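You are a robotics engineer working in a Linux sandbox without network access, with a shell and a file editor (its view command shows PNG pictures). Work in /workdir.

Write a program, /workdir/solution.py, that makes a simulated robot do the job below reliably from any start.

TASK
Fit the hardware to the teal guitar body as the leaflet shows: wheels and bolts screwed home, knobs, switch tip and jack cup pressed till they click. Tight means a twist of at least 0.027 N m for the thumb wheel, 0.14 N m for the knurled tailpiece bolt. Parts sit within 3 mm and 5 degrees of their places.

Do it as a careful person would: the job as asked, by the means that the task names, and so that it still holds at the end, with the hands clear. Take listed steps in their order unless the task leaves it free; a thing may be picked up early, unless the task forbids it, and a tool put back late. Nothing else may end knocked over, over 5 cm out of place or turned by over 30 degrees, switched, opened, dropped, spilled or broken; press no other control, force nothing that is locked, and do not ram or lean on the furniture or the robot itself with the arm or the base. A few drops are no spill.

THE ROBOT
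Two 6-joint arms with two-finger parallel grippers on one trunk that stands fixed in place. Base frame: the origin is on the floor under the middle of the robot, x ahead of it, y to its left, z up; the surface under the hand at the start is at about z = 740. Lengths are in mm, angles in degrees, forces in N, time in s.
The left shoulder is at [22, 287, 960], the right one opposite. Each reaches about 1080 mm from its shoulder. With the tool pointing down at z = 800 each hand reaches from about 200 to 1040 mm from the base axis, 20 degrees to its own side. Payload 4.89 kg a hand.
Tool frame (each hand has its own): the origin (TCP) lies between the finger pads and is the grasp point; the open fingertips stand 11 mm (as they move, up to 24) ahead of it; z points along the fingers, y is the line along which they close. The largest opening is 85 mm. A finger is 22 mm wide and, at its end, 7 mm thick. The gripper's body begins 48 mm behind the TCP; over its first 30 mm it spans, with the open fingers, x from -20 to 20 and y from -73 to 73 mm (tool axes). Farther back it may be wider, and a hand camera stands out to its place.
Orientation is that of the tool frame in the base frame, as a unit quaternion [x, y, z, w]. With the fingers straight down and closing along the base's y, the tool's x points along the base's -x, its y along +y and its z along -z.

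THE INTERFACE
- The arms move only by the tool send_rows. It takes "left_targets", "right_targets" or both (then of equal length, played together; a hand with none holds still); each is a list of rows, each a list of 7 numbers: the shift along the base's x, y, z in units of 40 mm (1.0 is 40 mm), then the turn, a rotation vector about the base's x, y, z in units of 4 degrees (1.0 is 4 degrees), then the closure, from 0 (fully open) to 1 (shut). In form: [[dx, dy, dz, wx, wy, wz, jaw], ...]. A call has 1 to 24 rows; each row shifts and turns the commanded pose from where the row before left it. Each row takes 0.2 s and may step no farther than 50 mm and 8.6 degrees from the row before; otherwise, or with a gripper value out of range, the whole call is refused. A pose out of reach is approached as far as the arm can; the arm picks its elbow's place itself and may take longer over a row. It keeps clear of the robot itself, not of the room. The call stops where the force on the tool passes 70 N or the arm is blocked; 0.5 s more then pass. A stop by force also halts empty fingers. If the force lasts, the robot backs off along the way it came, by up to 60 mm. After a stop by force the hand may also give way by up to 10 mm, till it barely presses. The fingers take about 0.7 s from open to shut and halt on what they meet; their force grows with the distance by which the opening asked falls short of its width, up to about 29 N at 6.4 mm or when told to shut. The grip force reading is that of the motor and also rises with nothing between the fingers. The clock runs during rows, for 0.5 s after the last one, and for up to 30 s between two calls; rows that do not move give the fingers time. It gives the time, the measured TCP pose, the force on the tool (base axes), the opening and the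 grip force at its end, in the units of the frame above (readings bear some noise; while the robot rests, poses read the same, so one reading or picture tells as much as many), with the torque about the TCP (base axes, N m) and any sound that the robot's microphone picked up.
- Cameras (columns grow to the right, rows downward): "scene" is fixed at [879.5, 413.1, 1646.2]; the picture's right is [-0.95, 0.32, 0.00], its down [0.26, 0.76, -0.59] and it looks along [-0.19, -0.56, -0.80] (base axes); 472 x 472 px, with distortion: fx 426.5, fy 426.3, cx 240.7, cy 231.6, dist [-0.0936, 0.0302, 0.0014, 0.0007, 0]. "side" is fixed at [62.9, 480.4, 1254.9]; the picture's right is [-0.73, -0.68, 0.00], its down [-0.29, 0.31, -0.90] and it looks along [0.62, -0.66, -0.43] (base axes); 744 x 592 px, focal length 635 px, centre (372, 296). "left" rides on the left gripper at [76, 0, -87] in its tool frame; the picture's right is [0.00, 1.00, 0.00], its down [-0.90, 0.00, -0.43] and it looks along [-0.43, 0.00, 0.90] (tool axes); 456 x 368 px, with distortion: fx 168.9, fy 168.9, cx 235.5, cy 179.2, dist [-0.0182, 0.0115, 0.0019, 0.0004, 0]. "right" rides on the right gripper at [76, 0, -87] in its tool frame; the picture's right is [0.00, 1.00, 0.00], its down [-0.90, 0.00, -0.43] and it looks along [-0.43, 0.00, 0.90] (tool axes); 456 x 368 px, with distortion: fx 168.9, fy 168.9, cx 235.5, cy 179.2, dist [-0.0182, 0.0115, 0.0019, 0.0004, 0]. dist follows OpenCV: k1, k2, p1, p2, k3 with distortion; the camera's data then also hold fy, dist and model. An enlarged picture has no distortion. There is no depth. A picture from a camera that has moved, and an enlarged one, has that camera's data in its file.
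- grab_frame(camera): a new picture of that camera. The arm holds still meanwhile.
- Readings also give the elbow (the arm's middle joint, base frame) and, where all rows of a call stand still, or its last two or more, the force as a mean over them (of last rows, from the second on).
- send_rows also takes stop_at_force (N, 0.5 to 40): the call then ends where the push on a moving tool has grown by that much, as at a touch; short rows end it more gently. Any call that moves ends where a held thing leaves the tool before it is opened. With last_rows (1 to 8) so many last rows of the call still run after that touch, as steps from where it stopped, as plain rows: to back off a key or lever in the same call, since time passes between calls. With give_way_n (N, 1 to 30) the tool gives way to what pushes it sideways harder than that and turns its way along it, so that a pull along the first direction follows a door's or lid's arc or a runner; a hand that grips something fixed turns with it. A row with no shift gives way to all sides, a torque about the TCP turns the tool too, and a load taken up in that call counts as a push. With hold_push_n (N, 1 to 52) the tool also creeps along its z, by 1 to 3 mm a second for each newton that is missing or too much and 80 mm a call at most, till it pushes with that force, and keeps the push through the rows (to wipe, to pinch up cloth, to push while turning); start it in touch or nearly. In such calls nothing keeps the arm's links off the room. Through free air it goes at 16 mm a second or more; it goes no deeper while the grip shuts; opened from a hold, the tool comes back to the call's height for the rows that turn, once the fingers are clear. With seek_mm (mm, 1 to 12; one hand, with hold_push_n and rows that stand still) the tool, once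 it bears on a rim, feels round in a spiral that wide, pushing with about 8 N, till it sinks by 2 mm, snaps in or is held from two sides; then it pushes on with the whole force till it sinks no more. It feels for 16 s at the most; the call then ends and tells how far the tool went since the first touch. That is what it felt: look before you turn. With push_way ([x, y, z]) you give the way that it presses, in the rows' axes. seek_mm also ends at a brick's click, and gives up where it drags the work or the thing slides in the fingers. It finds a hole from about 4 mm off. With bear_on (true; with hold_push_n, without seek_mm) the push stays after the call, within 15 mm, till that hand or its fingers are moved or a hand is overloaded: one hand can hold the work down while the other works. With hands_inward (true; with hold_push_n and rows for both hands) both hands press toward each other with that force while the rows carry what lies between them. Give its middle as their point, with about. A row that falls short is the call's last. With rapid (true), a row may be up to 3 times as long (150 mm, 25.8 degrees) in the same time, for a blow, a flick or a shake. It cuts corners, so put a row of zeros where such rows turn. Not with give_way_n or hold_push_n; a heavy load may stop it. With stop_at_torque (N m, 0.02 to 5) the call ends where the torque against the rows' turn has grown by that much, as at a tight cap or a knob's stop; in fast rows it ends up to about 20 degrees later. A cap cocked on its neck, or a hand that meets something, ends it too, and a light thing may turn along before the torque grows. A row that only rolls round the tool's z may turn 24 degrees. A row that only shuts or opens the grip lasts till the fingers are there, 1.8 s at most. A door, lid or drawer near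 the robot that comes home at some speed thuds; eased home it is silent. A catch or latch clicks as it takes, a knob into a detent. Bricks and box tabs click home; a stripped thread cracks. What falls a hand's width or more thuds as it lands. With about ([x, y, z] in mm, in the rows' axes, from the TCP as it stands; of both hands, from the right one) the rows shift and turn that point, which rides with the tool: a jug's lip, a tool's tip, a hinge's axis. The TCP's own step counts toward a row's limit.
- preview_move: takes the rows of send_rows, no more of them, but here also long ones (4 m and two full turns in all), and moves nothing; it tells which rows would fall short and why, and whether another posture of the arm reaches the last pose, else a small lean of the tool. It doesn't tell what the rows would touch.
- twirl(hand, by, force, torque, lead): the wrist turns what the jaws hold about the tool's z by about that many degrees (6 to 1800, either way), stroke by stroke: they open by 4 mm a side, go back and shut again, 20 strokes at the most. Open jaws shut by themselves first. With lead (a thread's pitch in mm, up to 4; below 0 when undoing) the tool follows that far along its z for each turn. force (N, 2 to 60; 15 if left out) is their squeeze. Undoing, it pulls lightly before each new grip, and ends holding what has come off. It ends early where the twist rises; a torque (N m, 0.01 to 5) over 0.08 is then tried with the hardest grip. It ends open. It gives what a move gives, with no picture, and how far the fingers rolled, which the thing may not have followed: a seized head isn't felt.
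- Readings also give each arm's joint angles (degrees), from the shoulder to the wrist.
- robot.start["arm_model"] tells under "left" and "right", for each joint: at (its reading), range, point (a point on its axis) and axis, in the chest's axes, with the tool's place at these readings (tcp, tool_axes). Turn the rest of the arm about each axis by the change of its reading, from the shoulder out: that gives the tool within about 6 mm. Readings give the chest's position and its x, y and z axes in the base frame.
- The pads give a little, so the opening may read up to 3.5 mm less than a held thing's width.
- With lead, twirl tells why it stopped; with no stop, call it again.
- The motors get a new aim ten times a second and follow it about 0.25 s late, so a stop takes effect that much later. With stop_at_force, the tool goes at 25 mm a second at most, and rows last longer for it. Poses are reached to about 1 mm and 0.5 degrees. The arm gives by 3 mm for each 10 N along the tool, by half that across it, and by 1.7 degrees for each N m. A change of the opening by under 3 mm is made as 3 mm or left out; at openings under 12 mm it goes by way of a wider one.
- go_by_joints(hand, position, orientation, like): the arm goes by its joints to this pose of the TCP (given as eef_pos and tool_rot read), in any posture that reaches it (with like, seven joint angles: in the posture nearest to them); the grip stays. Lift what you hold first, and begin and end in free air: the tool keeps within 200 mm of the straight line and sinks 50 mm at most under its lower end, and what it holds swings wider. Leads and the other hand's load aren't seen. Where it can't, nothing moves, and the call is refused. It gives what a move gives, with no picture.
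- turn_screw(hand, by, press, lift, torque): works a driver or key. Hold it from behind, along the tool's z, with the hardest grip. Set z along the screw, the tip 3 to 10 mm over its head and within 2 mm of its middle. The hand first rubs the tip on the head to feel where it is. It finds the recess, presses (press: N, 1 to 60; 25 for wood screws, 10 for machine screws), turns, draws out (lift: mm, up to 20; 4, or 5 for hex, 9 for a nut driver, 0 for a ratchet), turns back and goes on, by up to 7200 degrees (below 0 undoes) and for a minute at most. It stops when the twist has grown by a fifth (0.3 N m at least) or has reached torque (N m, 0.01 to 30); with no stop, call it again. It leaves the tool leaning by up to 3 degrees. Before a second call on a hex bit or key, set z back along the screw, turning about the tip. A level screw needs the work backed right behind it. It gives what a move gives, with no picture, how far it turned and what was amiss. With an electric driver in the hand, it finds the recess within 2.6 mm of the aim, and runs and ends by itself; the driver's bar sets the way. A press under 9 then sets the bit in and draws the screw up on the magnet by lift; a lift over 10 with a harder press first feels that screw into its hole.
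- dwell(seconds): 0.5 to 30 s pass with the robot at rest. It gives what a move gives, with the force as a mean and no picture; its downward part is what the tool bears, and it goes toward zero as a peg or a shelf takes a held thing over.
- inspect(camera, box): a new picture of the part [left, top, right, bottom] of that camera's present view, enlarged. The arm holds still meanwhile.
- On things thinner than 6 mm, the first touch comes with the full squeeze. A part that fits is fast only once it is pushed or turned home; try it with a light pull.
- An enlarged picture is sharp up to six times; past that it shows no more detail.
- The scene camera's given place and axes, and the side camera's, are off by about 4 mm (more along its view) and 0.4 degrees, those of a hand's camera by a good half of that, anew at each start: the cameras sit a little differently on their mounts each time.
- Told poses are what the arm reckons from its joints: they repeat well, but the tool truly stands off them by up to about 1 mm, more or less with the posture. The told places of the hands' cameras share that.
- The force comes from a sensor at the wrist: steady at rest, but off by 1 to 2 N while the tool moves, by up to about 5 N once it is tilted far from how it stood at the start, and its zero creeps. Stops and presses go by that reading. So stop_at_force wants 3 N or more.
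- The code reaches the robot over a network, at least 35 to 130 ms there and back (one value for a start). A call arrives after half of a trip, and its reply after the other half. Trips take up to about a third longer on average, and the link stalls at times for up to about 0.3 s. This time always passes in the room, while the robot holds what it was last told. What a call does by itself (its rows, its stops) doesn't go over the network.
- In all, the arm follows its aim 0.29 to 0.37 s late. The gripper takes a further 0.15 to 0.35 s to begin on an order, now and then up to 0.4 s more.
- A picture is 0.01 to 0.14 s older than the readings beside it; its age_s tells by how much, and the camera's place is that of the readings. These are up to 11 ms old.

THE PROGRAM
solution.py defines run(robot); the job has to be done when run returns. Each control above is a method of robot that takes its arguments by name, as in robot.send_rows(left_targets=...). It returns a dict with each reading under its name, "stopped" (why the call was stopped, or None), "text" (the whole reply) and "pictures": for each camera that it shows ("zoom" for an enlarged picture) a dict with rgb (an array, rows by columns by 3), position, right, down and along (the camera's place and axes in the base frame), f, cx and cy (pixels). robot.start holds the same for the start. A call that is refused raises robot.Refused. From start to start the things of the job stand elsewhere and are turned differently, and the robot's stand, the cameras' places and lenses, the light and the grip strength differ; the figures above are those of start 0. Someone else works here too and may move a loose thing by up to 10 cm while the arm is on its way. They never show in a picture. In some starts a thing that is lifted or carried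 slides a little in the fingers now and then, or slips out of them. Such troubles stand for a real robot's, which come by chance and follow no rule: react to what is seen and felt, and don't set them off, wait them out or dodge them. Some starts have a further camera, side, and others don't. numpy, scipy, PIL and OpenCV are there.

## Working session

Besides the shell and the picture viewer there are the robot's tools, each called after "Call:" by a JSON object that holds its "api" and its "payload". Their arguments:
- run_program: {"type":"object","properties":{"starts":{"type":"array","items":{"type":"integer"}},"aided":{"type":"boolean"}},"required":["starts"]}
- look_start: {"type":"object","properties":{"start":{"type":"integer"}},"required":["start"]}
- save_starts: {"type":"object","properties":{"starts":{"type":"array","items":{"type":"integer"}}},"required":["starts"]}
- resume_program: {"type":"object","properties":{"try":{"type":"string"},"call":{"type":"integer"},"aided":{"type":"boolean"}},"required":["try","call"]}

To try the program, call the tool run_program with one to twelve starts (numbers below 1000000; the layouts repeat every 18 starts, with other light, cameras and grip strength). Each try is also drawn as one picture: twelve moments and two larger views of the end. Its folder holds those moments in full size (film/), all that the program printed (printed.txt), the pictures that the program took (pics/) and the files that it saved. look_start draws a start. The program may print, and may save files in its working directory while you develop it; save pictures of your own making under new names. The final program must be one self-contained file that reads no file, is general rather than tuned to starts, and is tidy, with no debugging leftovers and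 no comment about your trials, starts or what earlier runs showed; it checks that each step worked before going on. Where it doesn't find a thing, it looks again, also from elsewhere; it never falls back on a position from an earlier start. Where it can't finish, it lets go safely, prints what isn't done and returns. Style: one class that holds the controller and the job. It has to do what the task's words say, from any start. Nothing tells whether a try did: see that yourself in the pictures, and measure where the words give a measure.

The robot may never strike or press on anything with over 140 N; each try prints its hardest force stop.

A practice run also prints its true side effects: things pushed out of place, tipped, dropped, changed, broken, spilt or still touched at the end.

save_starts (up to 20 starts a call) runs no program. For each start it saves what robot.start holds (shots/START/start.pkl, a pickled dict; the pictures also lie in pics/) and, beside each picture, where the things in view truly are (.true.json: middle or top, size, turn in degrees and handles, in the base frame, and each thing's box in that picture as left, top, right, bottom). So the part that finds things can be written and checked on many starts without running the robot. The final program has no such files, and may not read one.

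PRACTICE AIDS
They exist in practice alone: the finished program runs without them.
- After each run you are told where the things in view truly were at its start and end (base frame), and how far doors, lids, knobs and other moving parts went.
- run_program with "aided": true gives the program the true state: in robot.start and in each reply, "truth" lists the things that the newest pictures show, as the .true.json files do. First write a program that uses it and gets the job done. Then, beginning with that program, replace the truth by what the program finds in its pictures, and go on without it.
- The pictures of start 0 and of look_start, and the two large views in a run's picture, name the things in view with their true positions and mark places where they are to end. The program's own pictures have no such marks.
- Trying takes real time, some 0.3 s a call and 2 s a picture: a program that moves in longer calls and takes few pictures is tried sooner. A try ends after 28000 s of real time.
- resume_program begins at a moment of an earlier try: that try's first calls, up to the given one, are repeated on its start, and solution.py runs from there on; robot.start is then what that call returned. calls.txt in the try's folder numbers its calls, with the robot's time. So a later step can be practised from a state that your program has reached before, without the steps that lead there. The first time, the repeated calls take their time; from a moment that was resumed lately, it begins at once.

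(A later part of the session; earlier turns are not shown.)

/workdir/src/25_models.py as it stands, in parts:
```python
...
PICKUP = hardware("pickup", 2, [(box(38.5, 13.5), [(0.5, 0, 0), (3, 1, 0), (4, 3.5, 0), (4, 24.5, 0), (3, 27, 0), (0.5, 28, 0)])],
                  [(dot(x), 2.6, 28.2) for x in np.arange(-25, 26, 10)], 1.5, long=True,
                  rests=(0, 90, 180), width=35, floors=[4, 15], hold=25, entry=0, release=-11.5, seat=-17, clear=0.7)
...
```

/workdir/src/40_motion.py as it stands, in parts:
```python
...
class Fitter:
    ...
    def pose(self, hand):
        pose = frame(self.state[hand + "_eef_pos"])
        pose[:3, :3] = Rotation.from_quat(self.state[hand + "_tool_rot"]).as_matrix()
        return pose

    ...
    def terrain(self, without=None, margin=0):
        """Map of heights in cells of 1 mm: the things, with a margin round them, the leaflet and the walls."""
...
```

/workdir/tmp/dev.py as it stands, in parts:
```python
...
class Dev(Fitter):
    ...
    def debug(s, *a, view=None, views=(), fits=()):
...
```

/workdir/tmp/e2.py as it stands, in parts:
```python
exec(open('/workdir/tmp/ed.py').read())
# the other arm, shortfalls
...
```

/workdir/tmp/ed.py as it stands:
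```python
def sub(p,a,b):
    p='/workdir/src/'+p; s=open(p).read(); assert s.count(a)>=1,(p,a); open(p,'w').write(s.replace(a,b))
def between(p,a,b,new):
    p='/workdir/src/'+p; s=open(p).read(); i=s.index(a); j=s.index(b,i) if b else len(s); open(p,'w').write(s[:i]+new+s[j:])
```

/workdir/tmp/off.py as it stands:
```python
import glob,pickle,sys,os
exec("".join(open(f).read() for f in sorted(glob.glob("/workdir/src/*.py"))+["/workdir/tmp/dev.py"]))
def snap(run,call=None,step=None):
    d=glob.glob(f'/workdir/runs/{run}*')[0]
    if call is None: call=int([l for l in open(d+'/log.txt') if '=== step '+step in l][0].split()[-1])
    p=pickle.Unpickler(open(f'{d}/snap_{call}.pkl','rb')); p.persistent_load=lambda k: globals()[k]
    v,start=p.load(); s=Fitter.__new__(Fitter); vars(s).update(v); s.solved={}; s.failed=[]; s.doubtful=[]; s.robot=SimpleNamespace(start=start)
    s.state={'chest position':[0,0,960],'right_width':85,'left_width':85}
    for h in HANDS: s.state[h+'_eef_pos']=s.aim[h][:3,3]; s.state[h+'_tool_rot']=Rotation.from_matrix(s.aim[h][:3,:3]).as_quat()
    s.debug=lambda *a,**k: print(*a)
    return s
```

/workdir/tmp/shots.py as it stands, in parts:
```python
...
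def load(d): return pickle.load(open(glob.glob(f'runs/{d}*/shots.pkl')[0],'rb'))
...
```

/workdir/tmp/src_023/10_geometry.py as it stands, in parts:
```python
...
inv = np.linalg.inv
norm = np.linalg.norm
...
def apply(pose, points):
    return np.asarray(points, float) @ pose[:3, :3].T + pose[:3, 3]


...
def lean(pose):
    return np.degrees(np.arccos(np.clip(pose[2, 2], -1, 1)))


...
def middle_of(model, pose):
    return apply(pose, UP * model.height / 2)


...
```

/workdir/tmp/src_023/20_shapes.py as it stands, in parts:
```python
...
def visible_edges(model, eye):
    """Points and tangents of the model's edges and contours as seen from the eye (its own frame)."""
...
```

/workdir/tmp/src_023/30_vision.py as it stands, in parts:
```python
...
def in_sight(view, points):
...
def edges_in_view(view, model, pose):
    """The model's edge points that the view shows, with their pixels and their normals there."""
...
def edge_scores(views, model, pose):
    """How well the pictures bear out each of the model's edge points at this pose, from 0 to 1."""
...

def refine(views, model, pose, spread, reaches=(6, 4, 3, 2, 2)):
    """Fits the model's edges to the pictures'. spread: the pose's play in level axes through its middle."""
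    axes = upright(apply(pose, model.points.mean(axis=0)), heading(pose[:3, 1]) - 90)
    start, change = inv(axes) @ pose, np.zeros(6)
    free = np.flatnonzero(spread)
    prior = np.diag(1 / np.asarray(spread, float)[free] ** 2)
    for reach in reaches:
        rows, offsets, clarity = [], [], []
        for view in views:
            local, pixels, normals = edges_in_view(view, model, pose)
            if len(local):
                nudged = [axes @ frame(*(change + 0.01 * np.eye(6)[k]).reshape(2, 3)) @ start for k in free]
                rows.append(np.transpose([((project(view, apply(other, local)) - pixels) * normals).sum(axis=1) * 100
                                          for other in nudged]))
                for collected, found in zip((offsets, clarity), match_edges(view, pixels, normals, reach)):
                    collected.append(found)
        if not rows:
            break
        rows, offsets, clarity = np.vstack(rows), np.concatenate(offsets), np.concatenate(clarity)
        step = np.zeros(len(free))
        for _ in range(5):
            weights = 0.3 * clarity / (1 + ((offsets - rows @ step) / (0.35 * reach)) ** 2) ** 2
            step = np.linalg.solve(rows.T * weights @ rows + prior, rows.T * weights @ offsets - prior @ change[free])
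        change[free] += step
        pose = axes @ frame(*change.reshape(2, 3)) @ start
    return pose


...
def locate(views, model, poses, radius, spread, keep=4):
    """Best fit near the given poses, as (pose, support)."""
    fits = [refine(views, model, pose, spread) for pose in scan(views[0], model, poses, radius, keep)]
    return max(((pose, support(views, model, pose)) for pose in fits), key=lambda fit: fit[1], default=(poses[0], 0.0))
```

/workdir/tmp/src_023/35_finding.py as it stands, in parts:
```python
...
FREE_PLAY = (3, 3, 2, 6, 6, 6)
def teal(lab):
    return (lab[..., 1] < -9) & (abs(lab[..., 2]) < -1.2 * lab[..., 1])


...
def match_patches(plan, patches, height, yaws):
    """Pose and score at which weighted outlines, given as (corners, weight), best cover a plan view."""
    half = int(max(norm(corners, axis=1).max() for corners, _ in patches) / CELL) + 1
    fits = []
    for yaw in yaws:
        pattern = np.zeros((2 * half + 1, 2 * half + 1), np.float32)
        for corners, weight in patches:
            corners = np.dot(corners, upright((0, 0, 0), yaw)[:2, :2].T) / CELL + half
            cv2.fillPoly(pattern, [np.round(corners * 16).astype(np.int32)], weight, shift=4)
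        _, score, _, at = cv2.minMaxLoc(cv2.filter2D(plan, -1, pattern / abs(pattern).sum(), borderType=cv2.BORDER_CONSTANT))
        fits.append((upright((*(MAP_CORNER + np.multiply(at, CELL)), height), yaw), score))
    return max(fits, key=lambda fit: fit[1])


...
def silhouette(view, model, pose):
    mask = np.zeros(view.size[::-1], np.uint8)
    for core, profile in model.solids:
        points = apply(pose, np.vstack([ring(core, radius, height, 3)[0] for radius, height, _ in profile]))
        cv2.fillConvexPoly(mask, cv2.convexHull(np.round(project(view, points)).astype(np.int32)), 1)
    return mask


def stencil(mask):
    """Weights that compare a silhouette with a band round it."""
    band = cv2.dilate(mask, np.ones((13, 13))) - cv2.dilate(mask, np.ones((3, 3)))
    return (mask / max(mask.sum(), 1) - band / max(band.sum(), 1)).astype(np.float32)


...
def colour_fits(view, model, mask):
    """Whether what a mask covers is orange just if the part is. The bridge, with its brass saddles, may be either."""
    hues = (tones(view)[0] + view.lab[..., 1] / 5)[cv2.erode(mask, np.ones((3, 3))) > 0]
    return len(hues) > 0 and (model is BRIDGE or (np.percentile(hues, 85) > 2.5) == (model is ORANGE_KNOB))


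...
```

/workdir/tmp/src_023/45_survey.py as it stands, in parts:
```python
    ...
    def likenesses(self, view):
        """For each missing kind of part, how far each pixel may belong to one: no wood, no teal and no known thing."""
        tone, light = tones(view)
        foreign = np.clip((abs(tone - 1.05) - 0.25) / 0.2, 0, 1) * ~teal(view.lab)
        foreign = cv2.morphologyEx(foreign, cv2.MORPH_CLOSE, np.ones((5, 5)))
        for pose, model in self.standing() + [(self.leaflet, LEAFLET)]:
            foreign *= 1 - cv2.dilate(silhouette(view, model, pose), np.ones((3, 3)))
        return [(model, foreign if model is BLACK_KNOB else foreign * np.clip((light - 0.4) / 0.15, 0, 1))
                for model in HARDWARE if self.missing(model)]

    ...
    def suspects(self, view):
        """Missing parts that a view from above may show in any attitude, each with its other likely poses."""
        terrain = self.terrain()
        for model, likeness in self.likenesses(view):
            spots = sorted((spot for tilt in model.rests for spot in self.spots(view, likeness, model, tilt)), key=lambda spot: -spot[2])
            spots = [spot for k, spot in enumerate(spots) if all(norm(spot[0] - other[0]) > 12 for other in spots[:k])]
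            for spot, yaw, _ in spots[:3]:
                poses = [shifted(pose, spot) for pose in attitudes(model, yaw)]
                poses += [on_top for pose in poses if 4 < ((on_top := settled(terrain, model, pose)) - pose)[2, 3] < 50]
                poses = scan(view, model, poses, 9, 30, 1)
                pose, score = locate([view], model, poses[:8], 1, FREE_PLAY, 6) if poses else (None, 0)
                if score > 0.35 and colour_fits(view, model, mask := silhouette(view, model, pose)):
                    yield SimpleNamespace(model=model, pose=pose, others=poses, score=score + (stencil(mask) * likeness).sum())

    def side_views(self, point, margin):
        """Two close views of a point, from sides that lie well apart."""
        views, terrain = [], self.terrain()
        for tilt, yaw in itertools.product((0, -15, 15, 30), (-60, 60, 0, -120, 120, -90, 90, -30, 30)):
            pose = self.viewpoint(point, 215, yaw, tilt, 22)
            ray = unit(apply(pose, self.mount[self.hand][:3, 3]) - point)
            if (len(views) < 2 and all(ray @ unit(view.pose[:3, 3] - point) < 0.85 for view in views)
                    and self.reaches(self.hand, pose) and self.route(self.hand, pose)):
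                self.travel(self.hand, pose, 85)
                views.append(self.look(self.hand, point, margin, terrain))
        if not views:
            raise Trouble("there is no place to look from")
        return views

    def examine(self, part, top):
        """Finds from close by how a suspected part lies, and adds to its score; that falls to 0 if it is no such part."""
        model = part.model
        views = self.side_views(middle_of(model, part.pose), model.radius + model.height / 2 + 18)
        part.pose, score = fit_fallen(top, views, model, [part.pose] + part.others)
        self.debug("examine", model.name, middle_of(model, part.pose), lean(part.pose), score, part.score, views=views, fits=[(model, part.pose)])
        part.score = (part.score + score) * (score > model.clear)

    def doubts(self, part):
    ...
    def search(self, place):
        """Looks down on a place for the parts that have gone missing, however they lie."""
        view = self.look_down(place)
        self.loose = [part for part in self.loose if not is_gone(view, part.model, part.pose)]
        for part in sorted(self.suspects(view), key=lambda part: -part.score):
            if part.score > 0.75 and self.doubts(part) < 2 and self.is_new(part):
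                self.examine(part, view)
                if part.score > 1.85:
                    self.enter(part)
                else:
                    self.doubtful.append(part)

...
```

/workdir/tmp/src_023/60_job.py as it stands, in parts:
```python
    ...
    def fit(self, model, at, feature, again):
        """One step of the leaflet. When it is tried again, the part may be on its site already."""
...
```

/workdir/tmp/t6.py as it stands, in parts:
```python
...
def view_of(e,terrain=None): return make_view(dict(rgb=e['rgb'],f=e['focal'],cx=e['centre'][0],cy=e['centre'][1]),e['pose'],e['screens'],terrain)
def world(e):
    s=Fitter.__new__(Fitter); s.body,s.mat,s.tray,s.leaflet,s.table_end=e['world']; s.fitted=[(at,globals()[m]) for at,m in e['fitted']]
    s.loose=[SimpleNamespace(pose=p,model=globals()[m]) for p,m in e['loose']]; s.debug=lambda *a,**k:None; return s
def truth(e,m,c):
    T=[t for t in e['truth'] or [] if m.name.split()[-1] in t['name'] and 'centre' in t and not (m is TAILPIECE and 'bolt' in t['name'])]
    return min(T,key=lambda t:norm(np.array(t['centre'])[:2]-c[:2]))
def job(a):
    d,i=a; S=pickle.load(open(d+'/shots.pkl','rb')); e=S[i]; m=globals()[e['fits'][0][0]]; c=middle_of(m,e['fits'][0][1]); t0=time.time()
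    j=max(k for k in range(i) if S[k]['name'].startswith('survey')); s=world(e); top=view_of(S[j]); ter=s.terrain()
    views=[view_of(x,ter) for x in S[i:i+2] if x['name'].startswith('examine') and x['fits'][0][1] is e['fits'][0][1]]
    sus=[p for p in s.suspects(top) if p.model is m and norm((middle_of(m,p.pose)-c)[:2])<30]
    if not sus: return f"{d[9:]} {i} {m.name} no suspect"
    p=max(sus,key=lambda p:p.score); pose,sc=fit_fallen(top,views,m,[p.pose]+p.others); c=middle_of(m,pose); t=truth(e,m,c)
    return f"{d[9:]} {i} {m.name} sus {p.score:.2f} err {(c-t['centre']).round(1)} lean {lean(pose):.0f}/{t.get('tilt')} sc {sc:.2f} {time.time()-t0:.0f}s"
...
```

```bash
cd /workdir; cat > tmp/t8.py <<'EOF'
exec(open('/workdir/tmp/t6.py').read().split('def job')[0])
def feats(views,m,pose):
    sc=[];ax=[]
    for view in views:
        local,tang=visible_edges(m,apply(inv(pose),view.pose[:3,3])); seen=in_sight(view,apply(pose,local)); tang=tang[seen]
        s=edge_scores([view],m,pose)
        if len(s): sc+=list(s); ax+=list(abs(tang[:,0])>0.8)
    sc=np.array(sc); ax=np.array(ax,bool)
    if not len(sc): return 0,0,0
    return sc.mean(), sc[ax].mean() if ax.any() else 0, sc[~ax].mean() if (~ax).any() else 0
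for d in sorted(sum((glob.glob('runs/'+a+'*') for a in sys.argv[1:]),[])):
    S=pickle.load(open(d+'/shots.pkl','rb')); log=open(d+'/log.txt').read().split('\n')
    for i,e in enumerate(S):
        if e['name'].startswith('examine') and not (S[i-1]['name'].startswith('examine') and S[i-1]['fits'][0][1] is e['fits'][0][1]):
            m=globals()[e['fits'][0][0]]; pose=e['fits'][0][1]; c=middle_of(m,pose); s=world(e); ter=s.terrain()
            xs=[x for x in S[i:i+2] if x['name'].startswith('examine') and x['fits'][0][1] is pose]
            views=[view_of(x,ter) for x in xs]
            try: t=truth(e,m,c); err=norm(c-t['centre'])
            except ValueError: err=999
            l=[l for l in log if l.startswith(f'[{i+len(xs)-1}] examine')][0].split()
            f=feats(views,m,pose)
            print(d[9:],i,m.name[:9],c.round(),round(lean(pose)),'TRUE' if err<8 else f'false{err:.0f}','sus',l[-1],'ex',l[-2],np.round(f,2))
EOF
python tmp/t8.py 023 > tmp/t8.txt; grep -c TRUE tmp/t8.txt; grep -e bridge -e tailp -e pickup tmp/t8.txt | grep -v "106 " | grep TRUE | cut -c6-; echo; grep false tmp/t8.txt | awk '{for(i=1;i<=NF;i++) if($i=="ex" && $(i+1)>0.42) print}' | cut -c6-
```

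```text
120
102 39 bridge [ 648. -304.  791.] 0 TRUE sus 1.73 ex 0.69 [0.69 0.69 0.71]
102 45 bridge [ 648. -304.  791.] 0 TRUE sus 1.84 ex 0.7 [0.7  0.69 0.72]
102 51 bridge [ 648. -304.  791.] 0 TRUE sus 1.83 ex 0.68 [0.68 0.69 0.66]
103 25 pickup [549. -45. 799.] 0 TRUE sus 1.95 ex 0.94 [0.94 0.94 0.92]
103 70 bridge [ 531. -463.  746.] 0 TRUE sus 1.81 ex 0.65 [0.65 0.64 0.68]
103 84 tailpiece [ 643. -189.  791.] 0 TRUE sus 1.73 ex 0.72 [0.72 0.74 0.67]
103 89 tailpiece [ 643. -189.  791.] 0 TRUE sus 1.84 ex 0.72 [0.72 0.73 0.67]
103 94 tailpiece [ 643. -189.  791.] 0 TRUE sus 1.84 ex 0.71 [0.71 0.72 0.67]
103 99 tailpiece [ 643. -189.  791.] 0 TRUE sus 1.83 ex 0.71 [0.71 0.74 0.65]
103 104 tailpiece [ 643. -189.  791.] 0 TRUE sus 1.85 ex 0.71 [0.71 0.72 0.67]
103 109 tailpiece [ 643. -189.  791.] 0 TRUE sus 1.85 ex 0.72 [0.72 0.74 0.66]
103 114 tailpiece [ 643. -189.  791.] 0 TRUE sus 1.86 ex 0.73 [0.73 0.74 0.71]
104 19 pickup [ 806. -410.  757.] 6 TRUE sus 1.93 ex 0.95 [0.95 0.95 0.94]
104 29 pickup [ 758. -480.  754.] 0 TRUE sus 1.77 ex 0.94 [0.94 0.94 0.95]
104 37 pickup [ 738. -218.  803.] 11 TRUE sus 1.75 ex 0.93 [0.93 0.97 0.87]
107 19 pickup [ 797. -203.  756.] 4 TRUE sus 1.8 ex 0.87 [0.87 0.85 0.9 ]
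107 24 pickup [ 797. -203.  756.] 4 TRUE sus 1.81 ex 0.94 [0.94 0.94 0.94]
107 29 pickup [ 797. -203.  756.] 4 TRUE sus 1.87 ex 0.94 [0.94 0.94 0.94]
107 34 pickup [ 798. -203.  756.] 4 TRUE sus 1.8 ex 0.88 [0.88 0.86 0.9 ]
107 39 pickup [ 799. -204.  756.] 4 TRUE sus 1.82 ex 0.94 [0.94 0.94 0.94]
107 44 pickup [ 799. -204.  756.] 4 TRUE sus 1.83 ex 0.95 [0.95 0.95 0.95]
107 49 pickup [ 799. -203.  756.] 4 TRUE sus 1.8 ex 0.9 [0.9  0.89 0.92]
90 28 pickup [736. -40. 799.] 0 TRUE sus 1.96 ex 0.9 [0.9  0.92 0.88]
90 74 tailpiece [ 684. -211.  795.] 89 TRUE sus 1.77 ex 0.58 [0.58 0.64 0.37]
90 79 tailpiece [752.  -5. 791.] 0 TRUE sus 1.84 ex 0.61 [0.61 0.6  0.64]
93 19 pickup [ 709. -194.  800.] 0 TRUE sus 1.97 ex 0.87 [0.87 0.93 0.8 ]
93 29 pickup [1026. -649.  754.] 0 TRUE sus 1.41 ex 0.96 [0.96 0.95 0.96]
93 33 pickup [1026. -649.  754.] 0 TRUE sus 1.35 ex 0.95 [0.95 0.95 0.96]
93 37 pickup [1026. -649.  754.] 0 TRUE sus 1.35 ex 0.95 [0.95 0.95 0.96]
93 41 pickup [1026. -649.  754.] 0 TRUE sus 1.35 ex 0.96 [0.96 0.96 0.96]
93 45 pickup [1026. -649.  754.] 0 TRUE sus 1.35 ex 0.94 [0.94 0.94 0.94]
93 49 pickup [1026. -649.  754.] 0 TRUE sus 1.35 ex 0.95 [0.95 0.94 0.95]
93 53 pickup [1025. -648.  754.] 0 TRUE sus 1.35 ex 0.94 [0.94 0.93 0.94]
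94 25 pickup [ 680. -310.  806.] 11 TRUE sus 1.72 ex 0.93 [0.93 0.94 0.91]
95 23 pickup [ 681. -124.  799.] 0 TRUE sus 1.96 ex 0.89 [0.89 0.91 0.87]
95 43 bridge [ 567. -346.  791.] 171 TRUE sus 1.87 ex 0.73 [0.73 0.77 0.54]
95 49 bridge [ 568. -345.  792.] 180 TRUE sus 1.91 ex 0.75 [0.75 0.78 0.59]
95 54 bridge [616. -54. 791.] 179 TRUE sus 1.92 ex 0.77 [0.77 0.78 0.7 ]
95 59 bridge [621. -69. 792.] 90 TRUE sus 1.77 ex 0.55 [0.55 0.6  0.33]
95 64 bridge [620. -50. 792.] 90 TRUE sus 1.49 ex 0.56 [0.56 0.6  0.38]
95 69 bridge [621. -50. 791.] 90 TRUE sus 1.45 ex 0.57 [0.57 0.62 0.39]
95 76 bridge [620. -52. 791.] 90 TRUE sus 1.43 ex 0.55 [0.55 0.6  0.37]
95 81 bridge [621. -49. 791.] 90 TRUE sus 1.48 ex 0.56 [0.56 0.61 0.35]
95 86 bridge [620. -50. 791.] 90 TRUE sus 1.45 ex 0.56 [0.56 0.61 0.35]
95 91 bridge [620. -49. 791.] 90 TRUE sus 1.46 ex 0.59 [0.59 0.62 0.43]
95 96 bridge [620. -50. 791.] 90 TRUE sus 1.49 ex 0.56 [0.56 0.6  0.38]
95 103 bridge [622. -50. 791.] 90 TRUE sus 1.49 ex 0.57 [0.57 0.61 0.37]
95 108 bridge [622. -42. 791.] 90 TRUE sus 1.39 ex 0.56 [0.56 0.61 0.36]
95 113 bridge [618. -51. 791.] 90 TRUE sus 1.43 ex 0.56 [0.56 0.61 0.35]
95 118 bridge [622. -51. 792.] 90 TRUE sus 1.46 ex 0.55 [0.55 0.6  0.36]
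95 123 bridge [621. -51. 792.] 90 TRUE sus 1.42 ex 0.55 [0.55 0.59 0.35]
95 130 bridge [620. -46. 791.] 90 TRUE sus 1.54 ex 0.57 [0.57 0.61 0.38]
95 135 bridge [621. -50. 791.] 90 TRUE sus 1.49 ex 0.57 [0.57 0.61 0.41]
95 140 bridge [620. -49. 791.] 90 TRUE sus 1.48 ex 0.56 [0.56 0.61 0.35]
95 145 bridge [620. -51. 791.] 90 TRUE sus 1.45 ex 0.58 [0.58 0.62 0.41]
95 150 bridge [621. -44. 792.] 140 TRUE sus 1.78 ex 0.72 [0.72 0.74 0.6 ]
95 157 bridge [622. -50. 791.] 180 TRUE sus 1.95 ex 0.74 [0.74 0.75 0.68]
95 167 bridge [ 610. -170.  799.] 178 TRUE sus 1.51 ex 0.77 [0.77 0.77 0.77]
95 172 bridge [622. -70. 791.] 90 TRUE sus 1.81 ex 0.55 [0.55 0.59 0.37]
95 177 bridge [620. -47. 792.] 90 TRUE sus 1.47 ex 0.56 [0.56 0.61 0.36]
95 182 bridge [621. -51. 791.] 90 TRUE sus 1.41 ex 0.56 [0.56 0.61 0.35]
95 187 bridge [620. -49. 791.] 90 TRUE sus 1.39 ex 0.56 [0.56 0.61 0.34]
99 19 pickup [ 844. -325.  803.] 90 TRUE sus 1.95 ex 0.93 [0.93 0.97 0.87]
99 24 pickup [805. -73. 799.] 0 TRUE sus 1.95 ex 0.94 [0.94 0.96 0.92]
99 34 pickup [ 835. -333.  799.] 0 TRUE sus 1.9 ex 0.95 [0.95 0.96 0.94]
99 78 tailpiece [673. -79. 791.] 4 TRUE sus 1.5 ex 0.72 [0.72 0.72 0.72]
99 83 tailpiece [674. -78. 791.] 4 TRUE sus 1.42 ex 0.71 [0.71 0.71 0.69]

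104 83 bridge [ 544. -496.  746.] 90 false399 sus 0.83 ex 0.44 [0.44 0.46 0.33]
104 90 bridge [974. 470. 760.] 153 false669 sus 1.2 ex 0.64 [0.64 0.68 0.45]
104 92 bridge [998. 430. 778.] 95 false639 sus 0.77 ex 0.47 [0.47 0.49 0.41]
104 98 bridge [982. 677. 750.] 161 false869 sus 1.17 ex 0.62 [0.62 0.72 0.17]
104 100 bridge [989. 498. 747.] 140 false701 sus 1.16 ex 0.56 [0.56 0.67 0.07]
104 105 bridge [762. 470. 749.] 107 false630 sus 1.08 ex 0.46 [0.46 0.49 0.34]
104 113 bridge [550. 261. 748.] 170 false467 sus 0.96 ex 0.51 [0.51 0.58 0.15]
104 115 bridge [551. 290. 747.] 90 false493 sus 0.89 ex 0.43 [0.43 0.51 0.13]
104 122 bridge [ 919. -254.  765.] 151 false200 sus 1.03 ex 0.57 [0.57 0.63 0.28]
104 125 bridge [ 544. -506.  746.] 90 false407 sus 0.83 ex 0.46 [0.46 0.49 0.35]
104 134 bridge [1011.  769.  746.] 90 false965 sus 1.21 ex 0.67 [0.67 0.71 0.44]
104 139 bridge [1017.  784.  746.] 90 false981 sus 1.33 ex 0.62 [0.62 0.66 0.41]
104 144 bridge [823. 892. 753.] 78 false1054 sus 0.89 ex 0.48 [0.48 0.5  0.4 ]
104 147 bridge [1010.  486.  750.] 162 false697 sus 1.19 ex 0.57 [0.57 0.67 0.09]
104 149 bridge [880. 474. 745.] 164 false649 sus 1.19 ex 0.44 [0.44 0.46 0.35]
104 155 bridge [543. 269. 745.] 168 false477 sus 0.94 ex 0.53 [0.53 0.61 0.17]
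104 174 bridge [1025.  483.  752.] 87 false701 sus 1.12 ex 0.57 [0.57 0.63 0.24]
104 176 bridge [1058.  435.  765.] 151 false671 sus 1.12 ex 0.61 [0.61 0.64 0.22]
104 180 bridge [1025.  473.  748.] 177 false692 sus 1.21 ex 0.53 [0.53 0.58 0.23]
104 182 bridge [1066.  424.  746.] 90 false666 sus 0.79 ex 0.45 [0.45 0.45 0.47]
104 187 bridge [543. 267. 745.] 168 false476 sus 0.91 ex 0.54 [0.54 0.62 0.16]
104 191 bridge [ 551. -354.  747.] 90 false284 sus 0.97 ex 0.44 [0.44 0.52 0.11]
104 194 bridge [ 919. -251.  765.] 149 false198 sus 0.99 ex 0.54 [0.54 0.6  0.25]
104 208 bridge [770. 471. 746.] 109 false632 sus 0.79 ex 0.52 [0.52 0.55 0.4 ]
104 213 bridge [542. 261. 750.] 168 false470 sus 0.96 ex 0.55 [0.55 0.63 0.17]
104 215 bridge [551. 285. 746.] 90 false488 sus 0.84 ex 0.46 [0.46 0.53 0.15]
106 39 thumb whe [ 446. -256.  748.] 81 false373 sus 1.06 ex 0.85 [0.85 0.93 0.79]
106 44 thumb whe [ 485. -389.  755.] 81 false468 sus 1.09 ex 0.57 [0.57 0.59 0.55]
106 46 thumb whe [ 484. -136.  755.] 79 false258 sus 1.0 ex 0.6 [0.6  0.62 0.59]
106 71 thumb whe [700.  53. 751.] 77 false33 sus 0.96 ex 0.65 [0.65 0.72 0.61]
90 54 tailpiece [501. -10. 748.] 97 false275 sus 1.84 ex 0.52 [0.52 0.65 0.02]
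90 60 tailpiece [491. 167. 751.] 77 false427 sus 1.03 ex 0.67 [0.67 0.69 0.61]
90 62 tailpiece [490. -99. 754.] 76 false228 sus 0.97 ex 0.64 [0.64 0.66 0.59]
90 64 tailpiece [492. 199. 747.] 77 false455 sus 0.95 ex 0.66 [0.66 0.68 0.6 ]
90 67 tailpiece [499. 237. 749.] 99 false486 sus 1.08 ex 0.59 [0.59 0.61 0.53]
90 69 tailpiece [499. 264. 752.] 99 false512 sus 1.07 ex 0.59 [0.59 0.61 0.54]
90 71 tailpiece [499. 296. 752.] 99 false541 sus 1.02 ex 0.59 [0.59 0.6  0.54]
94 53 tailpiece [592. -48. 770.] 110 false798 sus 1.2 ex 0.49 [0.49 0.52 0.4 ]
94 62 tailpiece [ 544. -333.  754.] 98 false769 sus 1.01 ex 0.66 [0.66 0.68 0.6 ]
94 69 tailpiece [866. -83. 774.] 78 false896 sus 1.3 ex 0.62 [0.62 0.64 0.55]
94 79 tailpiece [866. -85. 773.] 78 false895 sus 1.27 ex 0.64 [0.64 0.66 0.58]
94 89 tailpiece [864. -79. 780.] 78 false901 sus 1.26 ex 0.59 [0.59 0.59 0.56]
94 91 tailpiece [ 870. -314.  753.] 78 false879 sus 1.11 ex 0.63 [0.63 0.64 0.61]
94 96 tailpiece [926. 402. 749.] 90 false1084 sus 1.2 ex 0.51 [0.51 0.62 0.09]
94 101 tailpiece [498. 424. 749.] 101 false976 sus 1.05 ex 0.46 [0.46 0.47 0.42]
94 104 tailpiece [ 865. -346.  778.] 78 false901 sus 1.11 ex 0.65 [0.65 0.67 0.6 ]
94 106 tailpiece [ 870. -369.  756.] 78 false890 sus 1.06 ex 0.61 [0.61 0.63 0.57]
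94 120 tailpiece [ 870. -308.  756.] 78 false880 sus 1.07 ex 0.67 [0.67 0.69 0.61]
94 124 tailpiece [ 544. -333.  754.] 98 false769 sus 0.96 ex 0.67 [0.67 0.69 0.61]
94 127 tailpiece [930. 466. 750.] 109 false1123 sus 1.31 ex 0.49 [0.49 0.56 0.24]
94 129 tailpiece [931. 374. 755.] 100 false1075 sus 1.28 ex 0.66 [0.66 0.71 0.51]
94 142 tailpiece [949. 468. 747.] 78 false1131 sus 1.33 ex 0.76 [0.76 0.84 0.47]
94 155 tailpiece [946. 467. 755.] 70 false1135 sus 1.33 ex 0.49 [0.49 0.56 0.27]
94 160 tailpiece [498. 424. 749.] 101 false976 sus 1.04 ex 0.45 [0.45 0.46 0.41]
94 165 tailpiece [541. -80. 772.] 99 false785 sus 1.18 ex 0.52 [0.52 0.53 0.49]
94 167 tailpiece [543. -94. 759.] 99 false770 sus 1.0 ex 0.54 [0.54 0.55 0.5 ]
94 172 tailpiece [ 866. -370.  774.] 78 false903 sus 1.09 ex 0.61 [0.61 0.63 0.55]
94 192 tailpiece [498. 460. 754.] 100 false1003 sus 1.01 ex 0.44 [0.44 0.45 0.42]
94 196 tailpiece [816. -44. 769.] 107 false874 sus 0.99 ex 0.49 [0.49 0.5  0.43]
94 198 tailpiece [882. -93. 754.] 114 false885 sus 0.9 ex 0.46 [0.46 0.51 0.31]
```

```bash
cd /workdir; python - <<'EOF'
s=open('tmp/t8.py').read()
a=s.index('def feats'); b=s.index('for d in sorted')
s=s[:a]+'''def feats(views,m,pose):
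    out=[]
    for view in views:
        _,px,n=edges_in_view(view,m,pose); s=edge_scores([view],m,pose)
        if len(s):
            w=(n@np.array([[np.cos(a),np.sin(a)] for a in np.arange(12)*np.pi/12]).T)**4
            out.append((s@w/np.maximum(w.sum(0),3)).min())
    return np.mean(out),np.min(out)
'''+s[b:]
open('tmp/t8.py','w').write(s)
EOF
python tmp/t8.py 023 022 > tmp/t8.txt; python - <<'EOF'
import re,collections
R=collections.defaultdict(list)
for l in open('/workdir/tmp/t8.txt'):
    m=re.match(r'(\S+) (\d+) (.*?) \[(.*?)\] (\d+) (\S+) sus (\S+) ex (\S+) \[(.*?)\]',l)
    run,i,name,pos,lean,tf,sus,ex,f=m.groups(); f=list(map(float,f.split()))
    R[name,tf=='TRUE'].append((round(float(sus)+f[0],2),float(sus),float(ex),f[0],int(lean),run[5:],i,tf))
for k in sorted(R):
    v=sorted(R[k],reverse=not k[1]); print(k,len(v)); [print('    ',x) for x in v[:7]]
EOF
```

```text
('black kno', False) 5
     (1.25, 1.24, 0.38, 0.01, 94, '81', '129', 'false22')
     (1.17, 1.17, 0.36, 0.0, 63, '81', '146', 'false26')
     (1.15, 1.15, 0.46, 0.0, 64, '81', '141', 'false25')
     (0.99, 0.99, 0.94, 0.0, 89, '81', '148', 'false113')
     (0.99, 0.99, 0.67, 0.0, 180, '81', '131', 'false108')
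('black kno', True) 1
     (1.62, 1.21, 0.56, 0.41, 94, '81', '136', 'TRUE')
('bridge', False) 58
     (2.43, 1.85, 0.78, 0.58, 169, '85', '55', 'false14')
     (2.41, 1.85, 0.77, 0.56, 169, '85', '50', 'false14')
     (2.34, 1.66, 0.77, 0.68, 168, '85', '45', 'false14')
     (2.13, 1.89, 0.67, 0.24, 0, '86', '63', 'false15')
     (2.1, 1.88, 0.67, 0.22, 0, '86', '58', 'false14')
     (2.09, 1.88, 0.67, 0.21, 0, '86', '68', 'false14')
     (2.08, 1.87, 0.67, 0.21, 0, '86', '53', 'false14')
('bridge', True) 66
     (1.73, 1.29, 0.58, 0.44, 90, '106', '121', 'TRUE')
     (1.77, 1.39, 0.56, 0.38, 90, '95', '108', 'TRUE')
     (1.78, 1.39, 0.56, 0.39, 90, '95', '187', 'TRUE')
     (1.78, 1.48, 0.5, 0.3, 90, '106', '199', 'TRUE')
     (1.8, 1.41, 0.55, 0.39, 90, '106', '94', 'TRUE')
     (1.8, 1.41, 0.56, 0.39, 90, '95', '182', 'TRUE')
     (1.8, 1.42, 0.55, 0.38, 90, '95', '123', 'TRUE')
('orange kn', True) 2
     (2.02, 1.33, 0.74, 0.69, 0, '99', '85', 'TRUE')
     (2.18, 1.5, 0.72, 0.68, 0, '85', '99', 'TRUE')
('pickup', True) 42
     (2.27, 1.35, 0.94, 0.92, 0, '93', '45', 'TRUE')
     (2.27, 1.35, 0.94, 0.92, 0, '93', '53', 'TRUE')
     (2.29, 1.35, 0.95, 0.94, 0, '93', '33', 'TRUE')
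     (2.29, 1.35, 0.95, 0.94, 0, '93', '49', 'TRUE')
     (2.3, 1.35, 0.95, 0.95, 0, '93', '37', 'TRUE')
     (2.3, 1.35, 0.96, 0.95, 0, '93', '41', 'TRUE')
     (2.35, 1.41, 0.96, 0.94, 0, '93', '29', 'TRUE')
('switch ti', False) 6
     (1.54, 1.26, 0.51, 0.28, 8, '85', '133', 'false199')
     (1.44, 1.28, 0.48, 0.16, 28, '85', '138', 'false195')
     (1.41, 1.29, 0.48, 0.12, 29, '85', '148', 'false195')
     (1.26, 1.19, 0.52, 0.07, 18, '85', '143', 'false202')
     (1.05, 0.99, 0.37, 0.06, 82, '94', '55', 'false145')
     (0.75, 0.75, 0.0, 0.0, 14, '94', '59', 'false140')
('switch ti', True) 2
     (1.7, 1.23, 0.6, 0.47, 84, '94', '51', 'TRUE')
     (1.95, 1.39, 0.69, 0.56, 84, '94', '65', 'TRUE')
('tailpiece', False) 59
     (2.35, 1.84, 0.64, 0.51, 174, '86', '76', 'false11')
     (1.84, 1.84, 0.52, 0.0, 97, '90', '54', 'false275')
     (1.73, 1.23, 0.57, 0.5, 6, '86', '146', 'false102')
     (1.69, 1.27, 0.64, 0.42, 78, '94', '79', 'false895')
     (1.67, 1.26, 0.59, 0.41, 78, '94', '89', 'false901')
     (1.61, 1.3, 0.62, 0.31, 78, '94', '69', 'false896')
     (1.61, 1.01, 0.71, 0.6, 13, '86', '156', 'false109')
('tailpiece', True) 17
     (1.64, 1.17, 0.58, 0.47, 75, '85', '81', 'TRUE')
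     (1.98, 1.61, 0.58, 0.37, 0, '86', '81', 'TRUE')
     (2.04, 1.42, 0.71, 0.62, 4, '99', '83', 'TRUE')
     (2.1, 1.59, 0.65, 0.51, 166, '86', '86', 'TRUE')
     (2.12, 1.52, 0.7, 0.6, 1, '86', '111', 'TRUE')
     (2.16, 1.5, 0.72, 0.66, 4, '99', '78', 'TRUE')
     (2.16, 1.77, 0.58, 0.39, 89, '90', '74', 'TRUE')
('thumb whe', False) 8
     (1.09, 1.09, 0.57, 0.0, 81, '106', '44', 'false468')
     (1.07, 1.07, 0.0, 0.0, 150, '106', '55', 'false351')
     (1.06, 1.06, 0.85, 0.0, 81, '106', '39', 'false373')
     (1.06, 1.06, 0.0, 0.0, 92, '106', '57', 'false417')
     (1.0, 1.0, 0.6, 0.0, 79, '106', '46', 'false258')
     (0.97, 0.96, 0.65, 0.01, 77, '106', '71', 'false33')
     (0.93, 0.93, 0.33, 0.0, 108, '106', '48', 'false224')
('thumb whe', True) 17
     (1.66, 0.93, 0.79, 0.73, 0, '106', '73', 'TRUE')
     (1.88, 1.4, 0.73, 0.48, 90, '103', '35', 'TRUE')
     (1.91, 1.41, 0.7, 0.5, 90, '103', '45', 'TRUE')
     (1.93, 1.43, 0.75, 0.5, 90, '103', '40', 'TRUE')
     (2.26, 1.62, 0.71, 0.64, 0, '105', '38', 'TRUE')
     (2.32, 1.63, 0.71, 0.69, 0, '106', '60', 'TRUE')
     (2.37, 1.82, 0.62, 0.55, 0, '104', '54', 'TRUE')
```

```bash
cd /workdir; cat > tmp/e3.py <<'EOF'
exec(open('/workdir/tmp/ed.py').read())
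sub('30_vision.py', '''def refine(views''', '''def all_round(views, model, pose):
    """The support of the model's edges in the direction where it is weakest; a mere straight line has none."""
    ways, least = np.exp(1j * np.arange(12) * np.pi / 12), []
    for view in views:
        weights = (edges_in_view(view, model, pose)[2] @ [ways.real, ways.imag]) ** 4
        least.append((edge_scores([view], model, pose) @ weights / np.maximum(weights.sum(axis=0), 3)).min())
    return np.mean(least)


def refine(views''')
sub('45_survey.py', '''        self.debug("examine", model.name, middle_of(model, part.pose), lean(part.pose), score, part.score, views=views, fits=[(model, part.pose)])
        part.score = (part.score + score) * (score > model.clear)
''', '''        least = all_round(views, model, part.pose)
        self.debug("examine", model.name, middle_of(model, part.pose), lean(part.pose), least, score, part.score, views=views, fits=[(model, part.pose)])
        part.score = (part.score + least) * (score > model.clear and least > 0.25)
''')
sub('45_survey.py', "part.score > 1.85", "part.score > 1.7")
sub('45_survey.py', '''            foreign *= 1 - cv2.dilate(silhouette(view, model, pose), np.ones((3, 3)))
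''', '''            known = cv2.dilate(silhouette(view, model, pose), np.ones((3, 3)))
            if model is PICKUP and known.any():
                odd = norm(view.lab - np.median(view.lab[known > 0], axis=0), axis=2) > 14
                known -= cv2.morphologyEx(known * odd, cv2.MORPH_OPEN, np.ones((11, 11)))
            foreign *= 1 - known
''')
EOF
python tmp/e3.py; grep -n -e DROPPED -e survey runs/023_start104/log.txt | sed -n 12,22p; cat > tmp/t9.py <<'EOF'
exec(open('/workdir/tmp/t6.py').read().split('def job')[0])
S=pickle.load(open(glob.glob('runs/'+sys.argv[1]+'*')[0]+'/shots.pkl','rb')); ims=[]
for i in map(int,sys.argv[2:]):
    e=S[i]; s=world(e); v=view_of(e)
    L=s.likenesses(v)
    ims.append(np.hstack([v.rgb[...,::-1],np.dstack([(L[0][1]*255).astype(np.uint8)]*3)]))
    for p in s.suspects(v): c=middle_of(p.model,p.pose); print(i,p.model.name,c,round(lean(p.pose)),round(p.score,2),truth(e,p.model,c))
cv2.imwrite('tmp/a.png',np.vstack(ims))
EOF
```

```text
367:[53] survey [ 808.2 -119.2  740. ]
510: DROPPED bridge [759.5 -81.2 850.3]
522:[66] survey [759.5 -81.2 740. ]
525:[67] survey [ 630.3  -174.06  740.  ]
538:[72] survey [ 910.3  -174.14  740.  ]
542:[73] survey [790.39 145.9  740.  ]
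545:[74] survey [610.38 105.95 740.  ]
553:[77] survey [960.38 105.85 740.  ]
557:[78] survey [ 640.22 -444.06  740.  ]
576:[84] survey [ 950.22 -444.15  740.  ]
579:[85] survey [ 800.21 -494.11  740.  ]
```

```bash
cd /workdir; python tmp/t9.py 023_start104 66
```

```text
66 bridge [ 756.29 -176.17  794.57] 75 0.38 {'name': 'six-saddle bridge', 'centre': [748.0, -158.0, 803.0], 'size': [13.0, 88.0, 13.0], 'yaw': -90.0, 'tilt': 0, 'foot_top_z': [797.0, 810.0]}
66 bridge [738.69  50.09 809.74] 145 0.14 {'name': 'six-saddle bridge', 'centre': [748.0, -158.0, 803.0], 'size': [13.0, 88.0, 13.0], 'yaw': -90.0, 'tilt': 0, 'foot_top_z': [797.0, 810.0]}
66 bridge [ 767.92 -176.07  794.65] 75 0.51 {'name': 'six-saddle bridge', 'centre': [748.0, -158.0, 803.0], 'size': [13.0, 88.0, 13.0], 'yaw': -90.0, 'tilt': 0, 'foot_top_z': [797.0, 810.0]}
```

View /workdir/tmp/a.png

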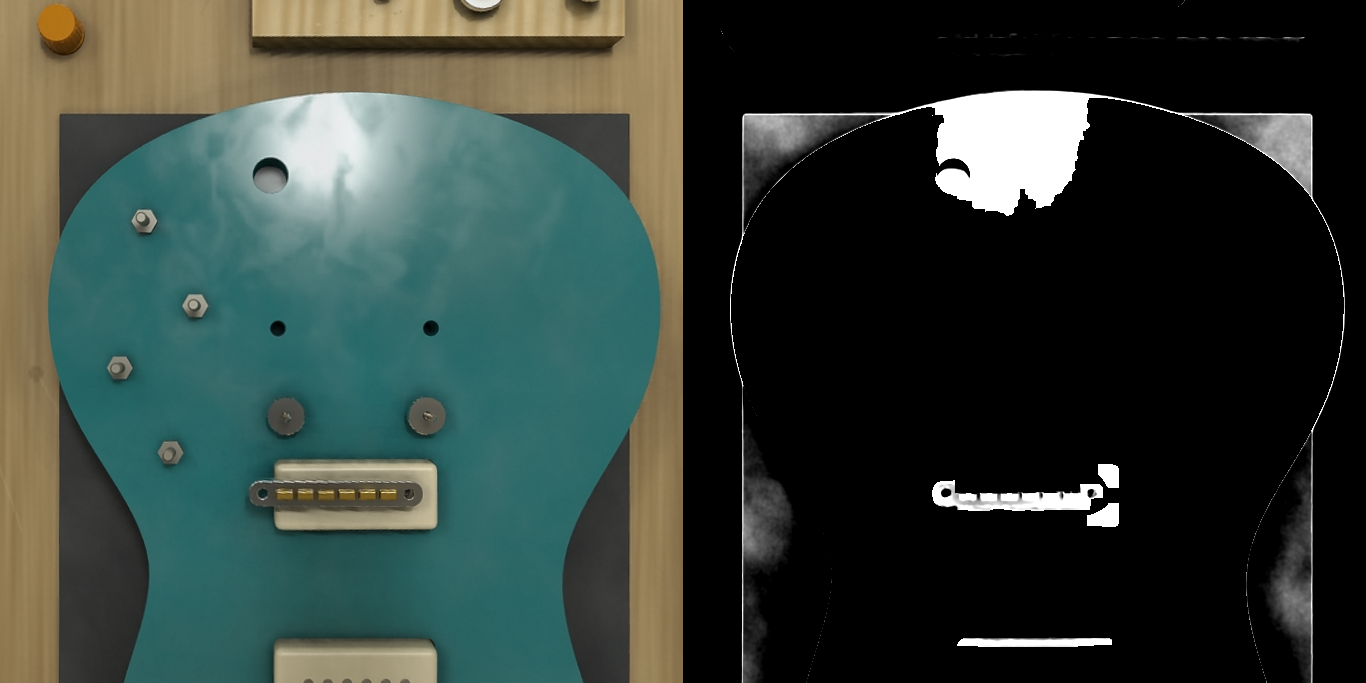

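```bash
cd /workdir; cat > tmp/e4.py <<'EOF'
exec(open('/workdir/tmp/ed.py').read())
between('45_survey.py', '            if model is PICKUP and known.any():', '        return [(model, foreign', '''            foreign *= 1 - known
            if model is PICKUP and known.any():
                odd = known * (norm(view.lab - np.percentile(view.lab[known > 0], 60, axis=0), axis=2) > 16)
                on_top = cv2.morphologyEx(odd, cv2.MORPH_OPEN, np.ones((13, 13))) > 0
                foreign[on_top] = light[on_top] = 1
''')
EOF
python tmp/e4.py; python tmp/t9.py 023_start104 66 67
```

```text
66 bridge [ 757.13 -237.08  810.  ] 166 0.46 {'name': 'six-saddle bridge', 'centre': [748.0, -158.0, 803.0], 'size': [13.0, 88.0, 13.0], 'yaw': -90.0, 'tilt': 0, 'foot_top_z': [797.0, 810.0]}
66 bridge [ 761.75 -177.57  775.04] 165 0.62 {'name': 'six-saddle bridge', 'centre': [748.0, -158.0, 803.0], 'size': [13.0, 88.0, 13.0], 'yaw': -90.0, 'tilt': 0, 'foot_top_z': [797.0, 810.0]}
66 bridge [ 746.28 -235.32  813.07] 110 0.39 {'name': 'six-saddle bridge', 'centre': [748.0, -158.0, 803.0], 'size': [13.0, 88.0, 13.0], 'yaw': -90.0, 'tilt': 0, 'foot_top_z': [797.0, 810.0]}
67 bridge [ 761.63 -161.49  784.48] 90 1.56 {'name': 'six-saddle bridge', 'centre': [748.0, -158.0, 803.0], 'size': [13.0, 88.0, 13.0], 'yaw': -90.0, 'tilt': 0, 'foot_top_z': [797.0, 810.0]}
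67 bridge [ 746.71 -161.65  792.86] 90 1.5 {'name': 'six-saddle bridge', 'centre': [748.0, -158.0, 803.0], 'size': [13.0, 88.0, 13.0], 'yaw': -90.0, 'tilt': 0, 'foot_top_z': [797.0, 810.0]}
67 bridge [ 507.23 -329.84  746.21] 129 0.97 {'name': 'six-saddle bridge', 'centre': [748.0, -158.0, 803.0], 'size': [13.0, 88.0, 13.0], 'yaw': -90.0, 'tilt': 0, 'foot_top_z': [797.0, 810.0]}
```

View /workdir/tmp/a.png

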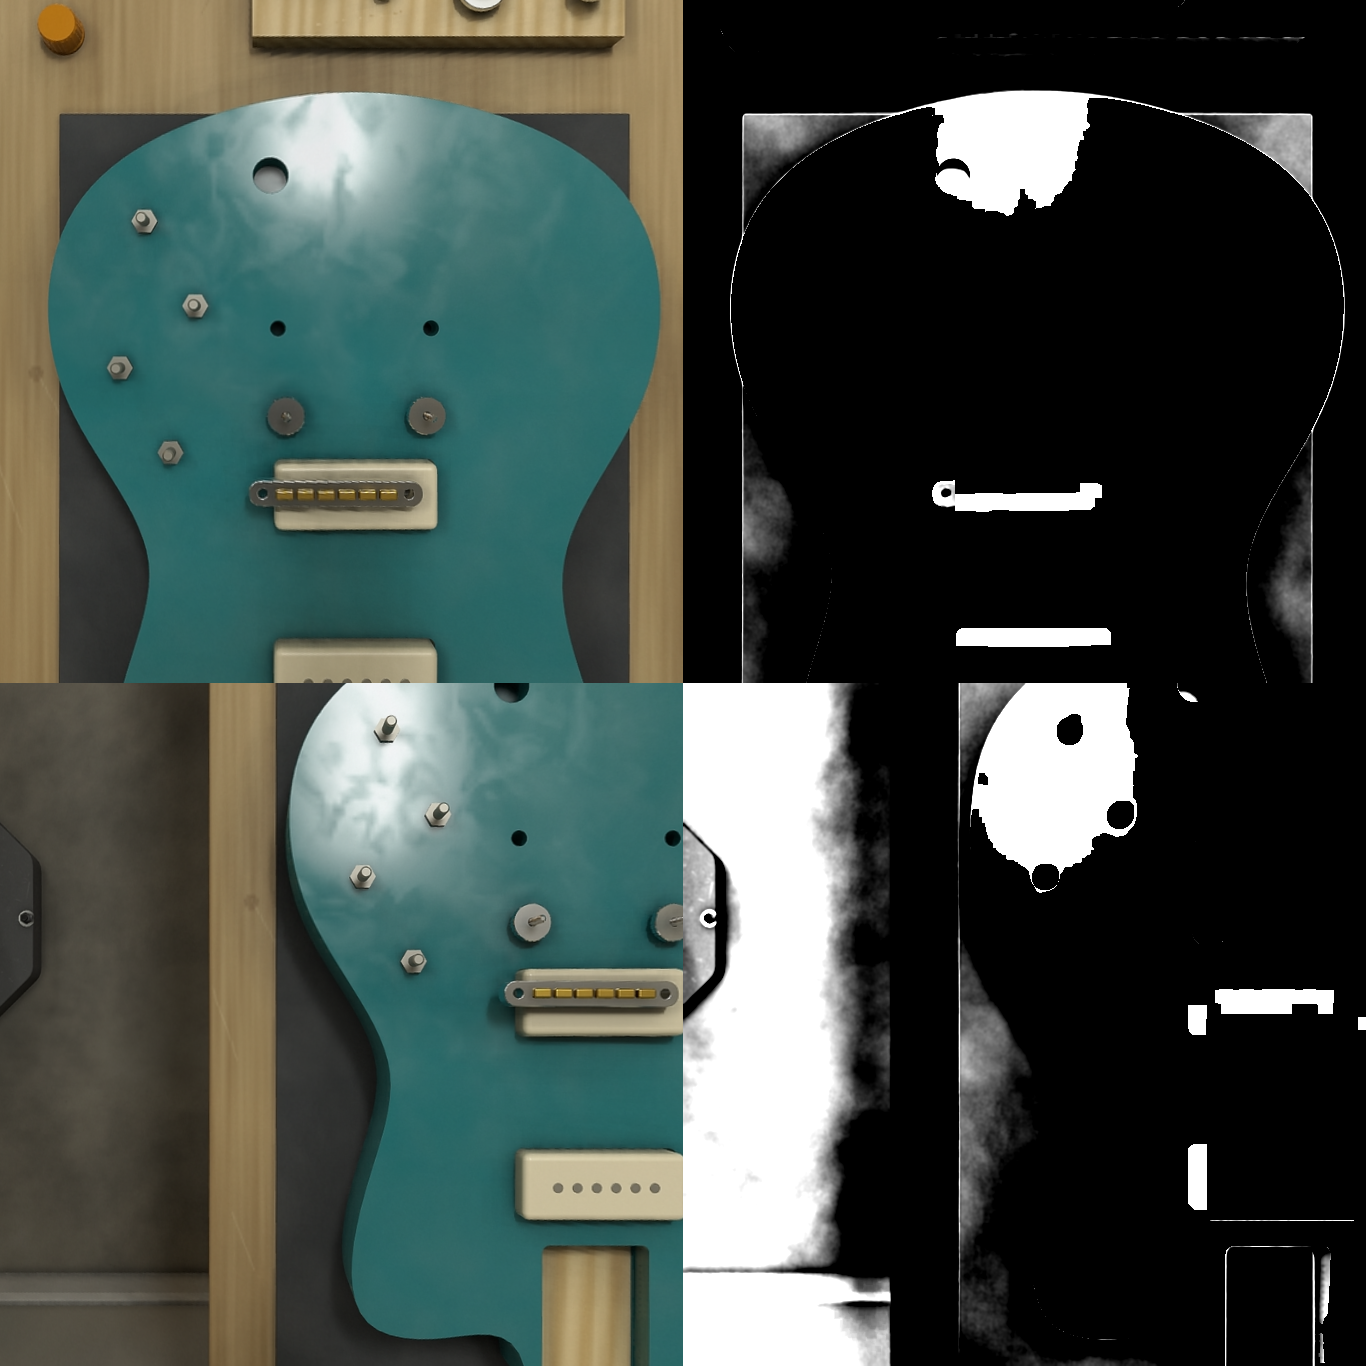

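```bash
cd /workdir; cat > tmp/e5.py <<'EOF'
exec(open('/workdir/tmp/ed.py').read())
sub('45_survey.py', "odd = known * (norm(", "odd = known * ~teal(view.lab) * (norm(")
between('45_survey.py', '                poses = scan(view, model, poses, 9, 30, 1)', '    def side_views', '''                fits = []
                for others in filter(None, (scan(view, model, poses, radius, 30, 1) for radius in (9, 3))):
                    pose, score = locate([view], model, others[:8], 1, FREE_PLAY, 6)
                    if score > 0.35 and colour_fits(view, model, mask := silhouette(view, model, pose)):
                        fits.append(SimpleNamespace(model=model, pose=pose, others=others, score=score + (stencil(mask) * likeness).sum()))
                yield from sorted(fits, key=lambda fit: fit.score)[-1:]

''')
EOF
python tmp/e5.py; time python tmp/t9.py 023_start104 66 67
```

```text
66 bridge [ 754.72 -168.07  774.39] 123 1.22 {'name': 'six-saddle bridge', 'centre': [748.0, -158.0, 803.0], 'size': [13.0, 88.0, 13.0], 'yaw': -90.0, 'tilt': 0, 'foot_top_z': [797.0, 810.0]}
66 bridge [ 740.91 -168.1   774.38] 123 1.09 {'name': 'six-saddle bridge', 'centre': [748.0, -158.0, 803.0], 'size': [13.0, 88.0, 13.0], 'yaw': -90.0, 'tilt': 0, 'foot_top_z': [797.0, 810.0]}
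66 bridge [738.69  50.09 809.74] 145 0.14 {'name': 'six-saddle bridge', 'centre': [748.0, -158.0, 803.0], 'size': [13.0, 88.0, 13.0], 'yaw': -90.0, 'tilt': 0, 'foot_top_z': [797.0, 810.0]}
67 bridge [ 755.62 -161.48  784.24] 90 1.61 {'name': 'six-saddle bridge', 'centre': [748.0, -158.0, 803.0], 'size': [13.0, 88.0, 13.0], 'yaw': -90.0, 'tilt': 0, 'foot_top_z': [797.0, 810.0]}
67 bridge [ 746.51 -161.65  793.16] 90 1.55 {'name': 'six-saddle bridge', 'centre': [748.0, -158.0, 803.0], 'size': [13.0, 88.0, 13.0], 'yaw': -90.0, 'tilt': 0, 'foot_top_z': [797.0, 810.0]}
67 bridge [ 775.14 -161.56  784.51] 90 1.39 {'name': 'six-saddle bridge', 'centre': [748.0, -158.0, 803.0], 'size': [13.0, 88.0, 13.0], 'yaw': -90.0, 'tilt': 0, 'foot_top_z': [797.0, 810.0]}
real	0m25.637s
user	0m25.450s
sys	0m0.356s
```

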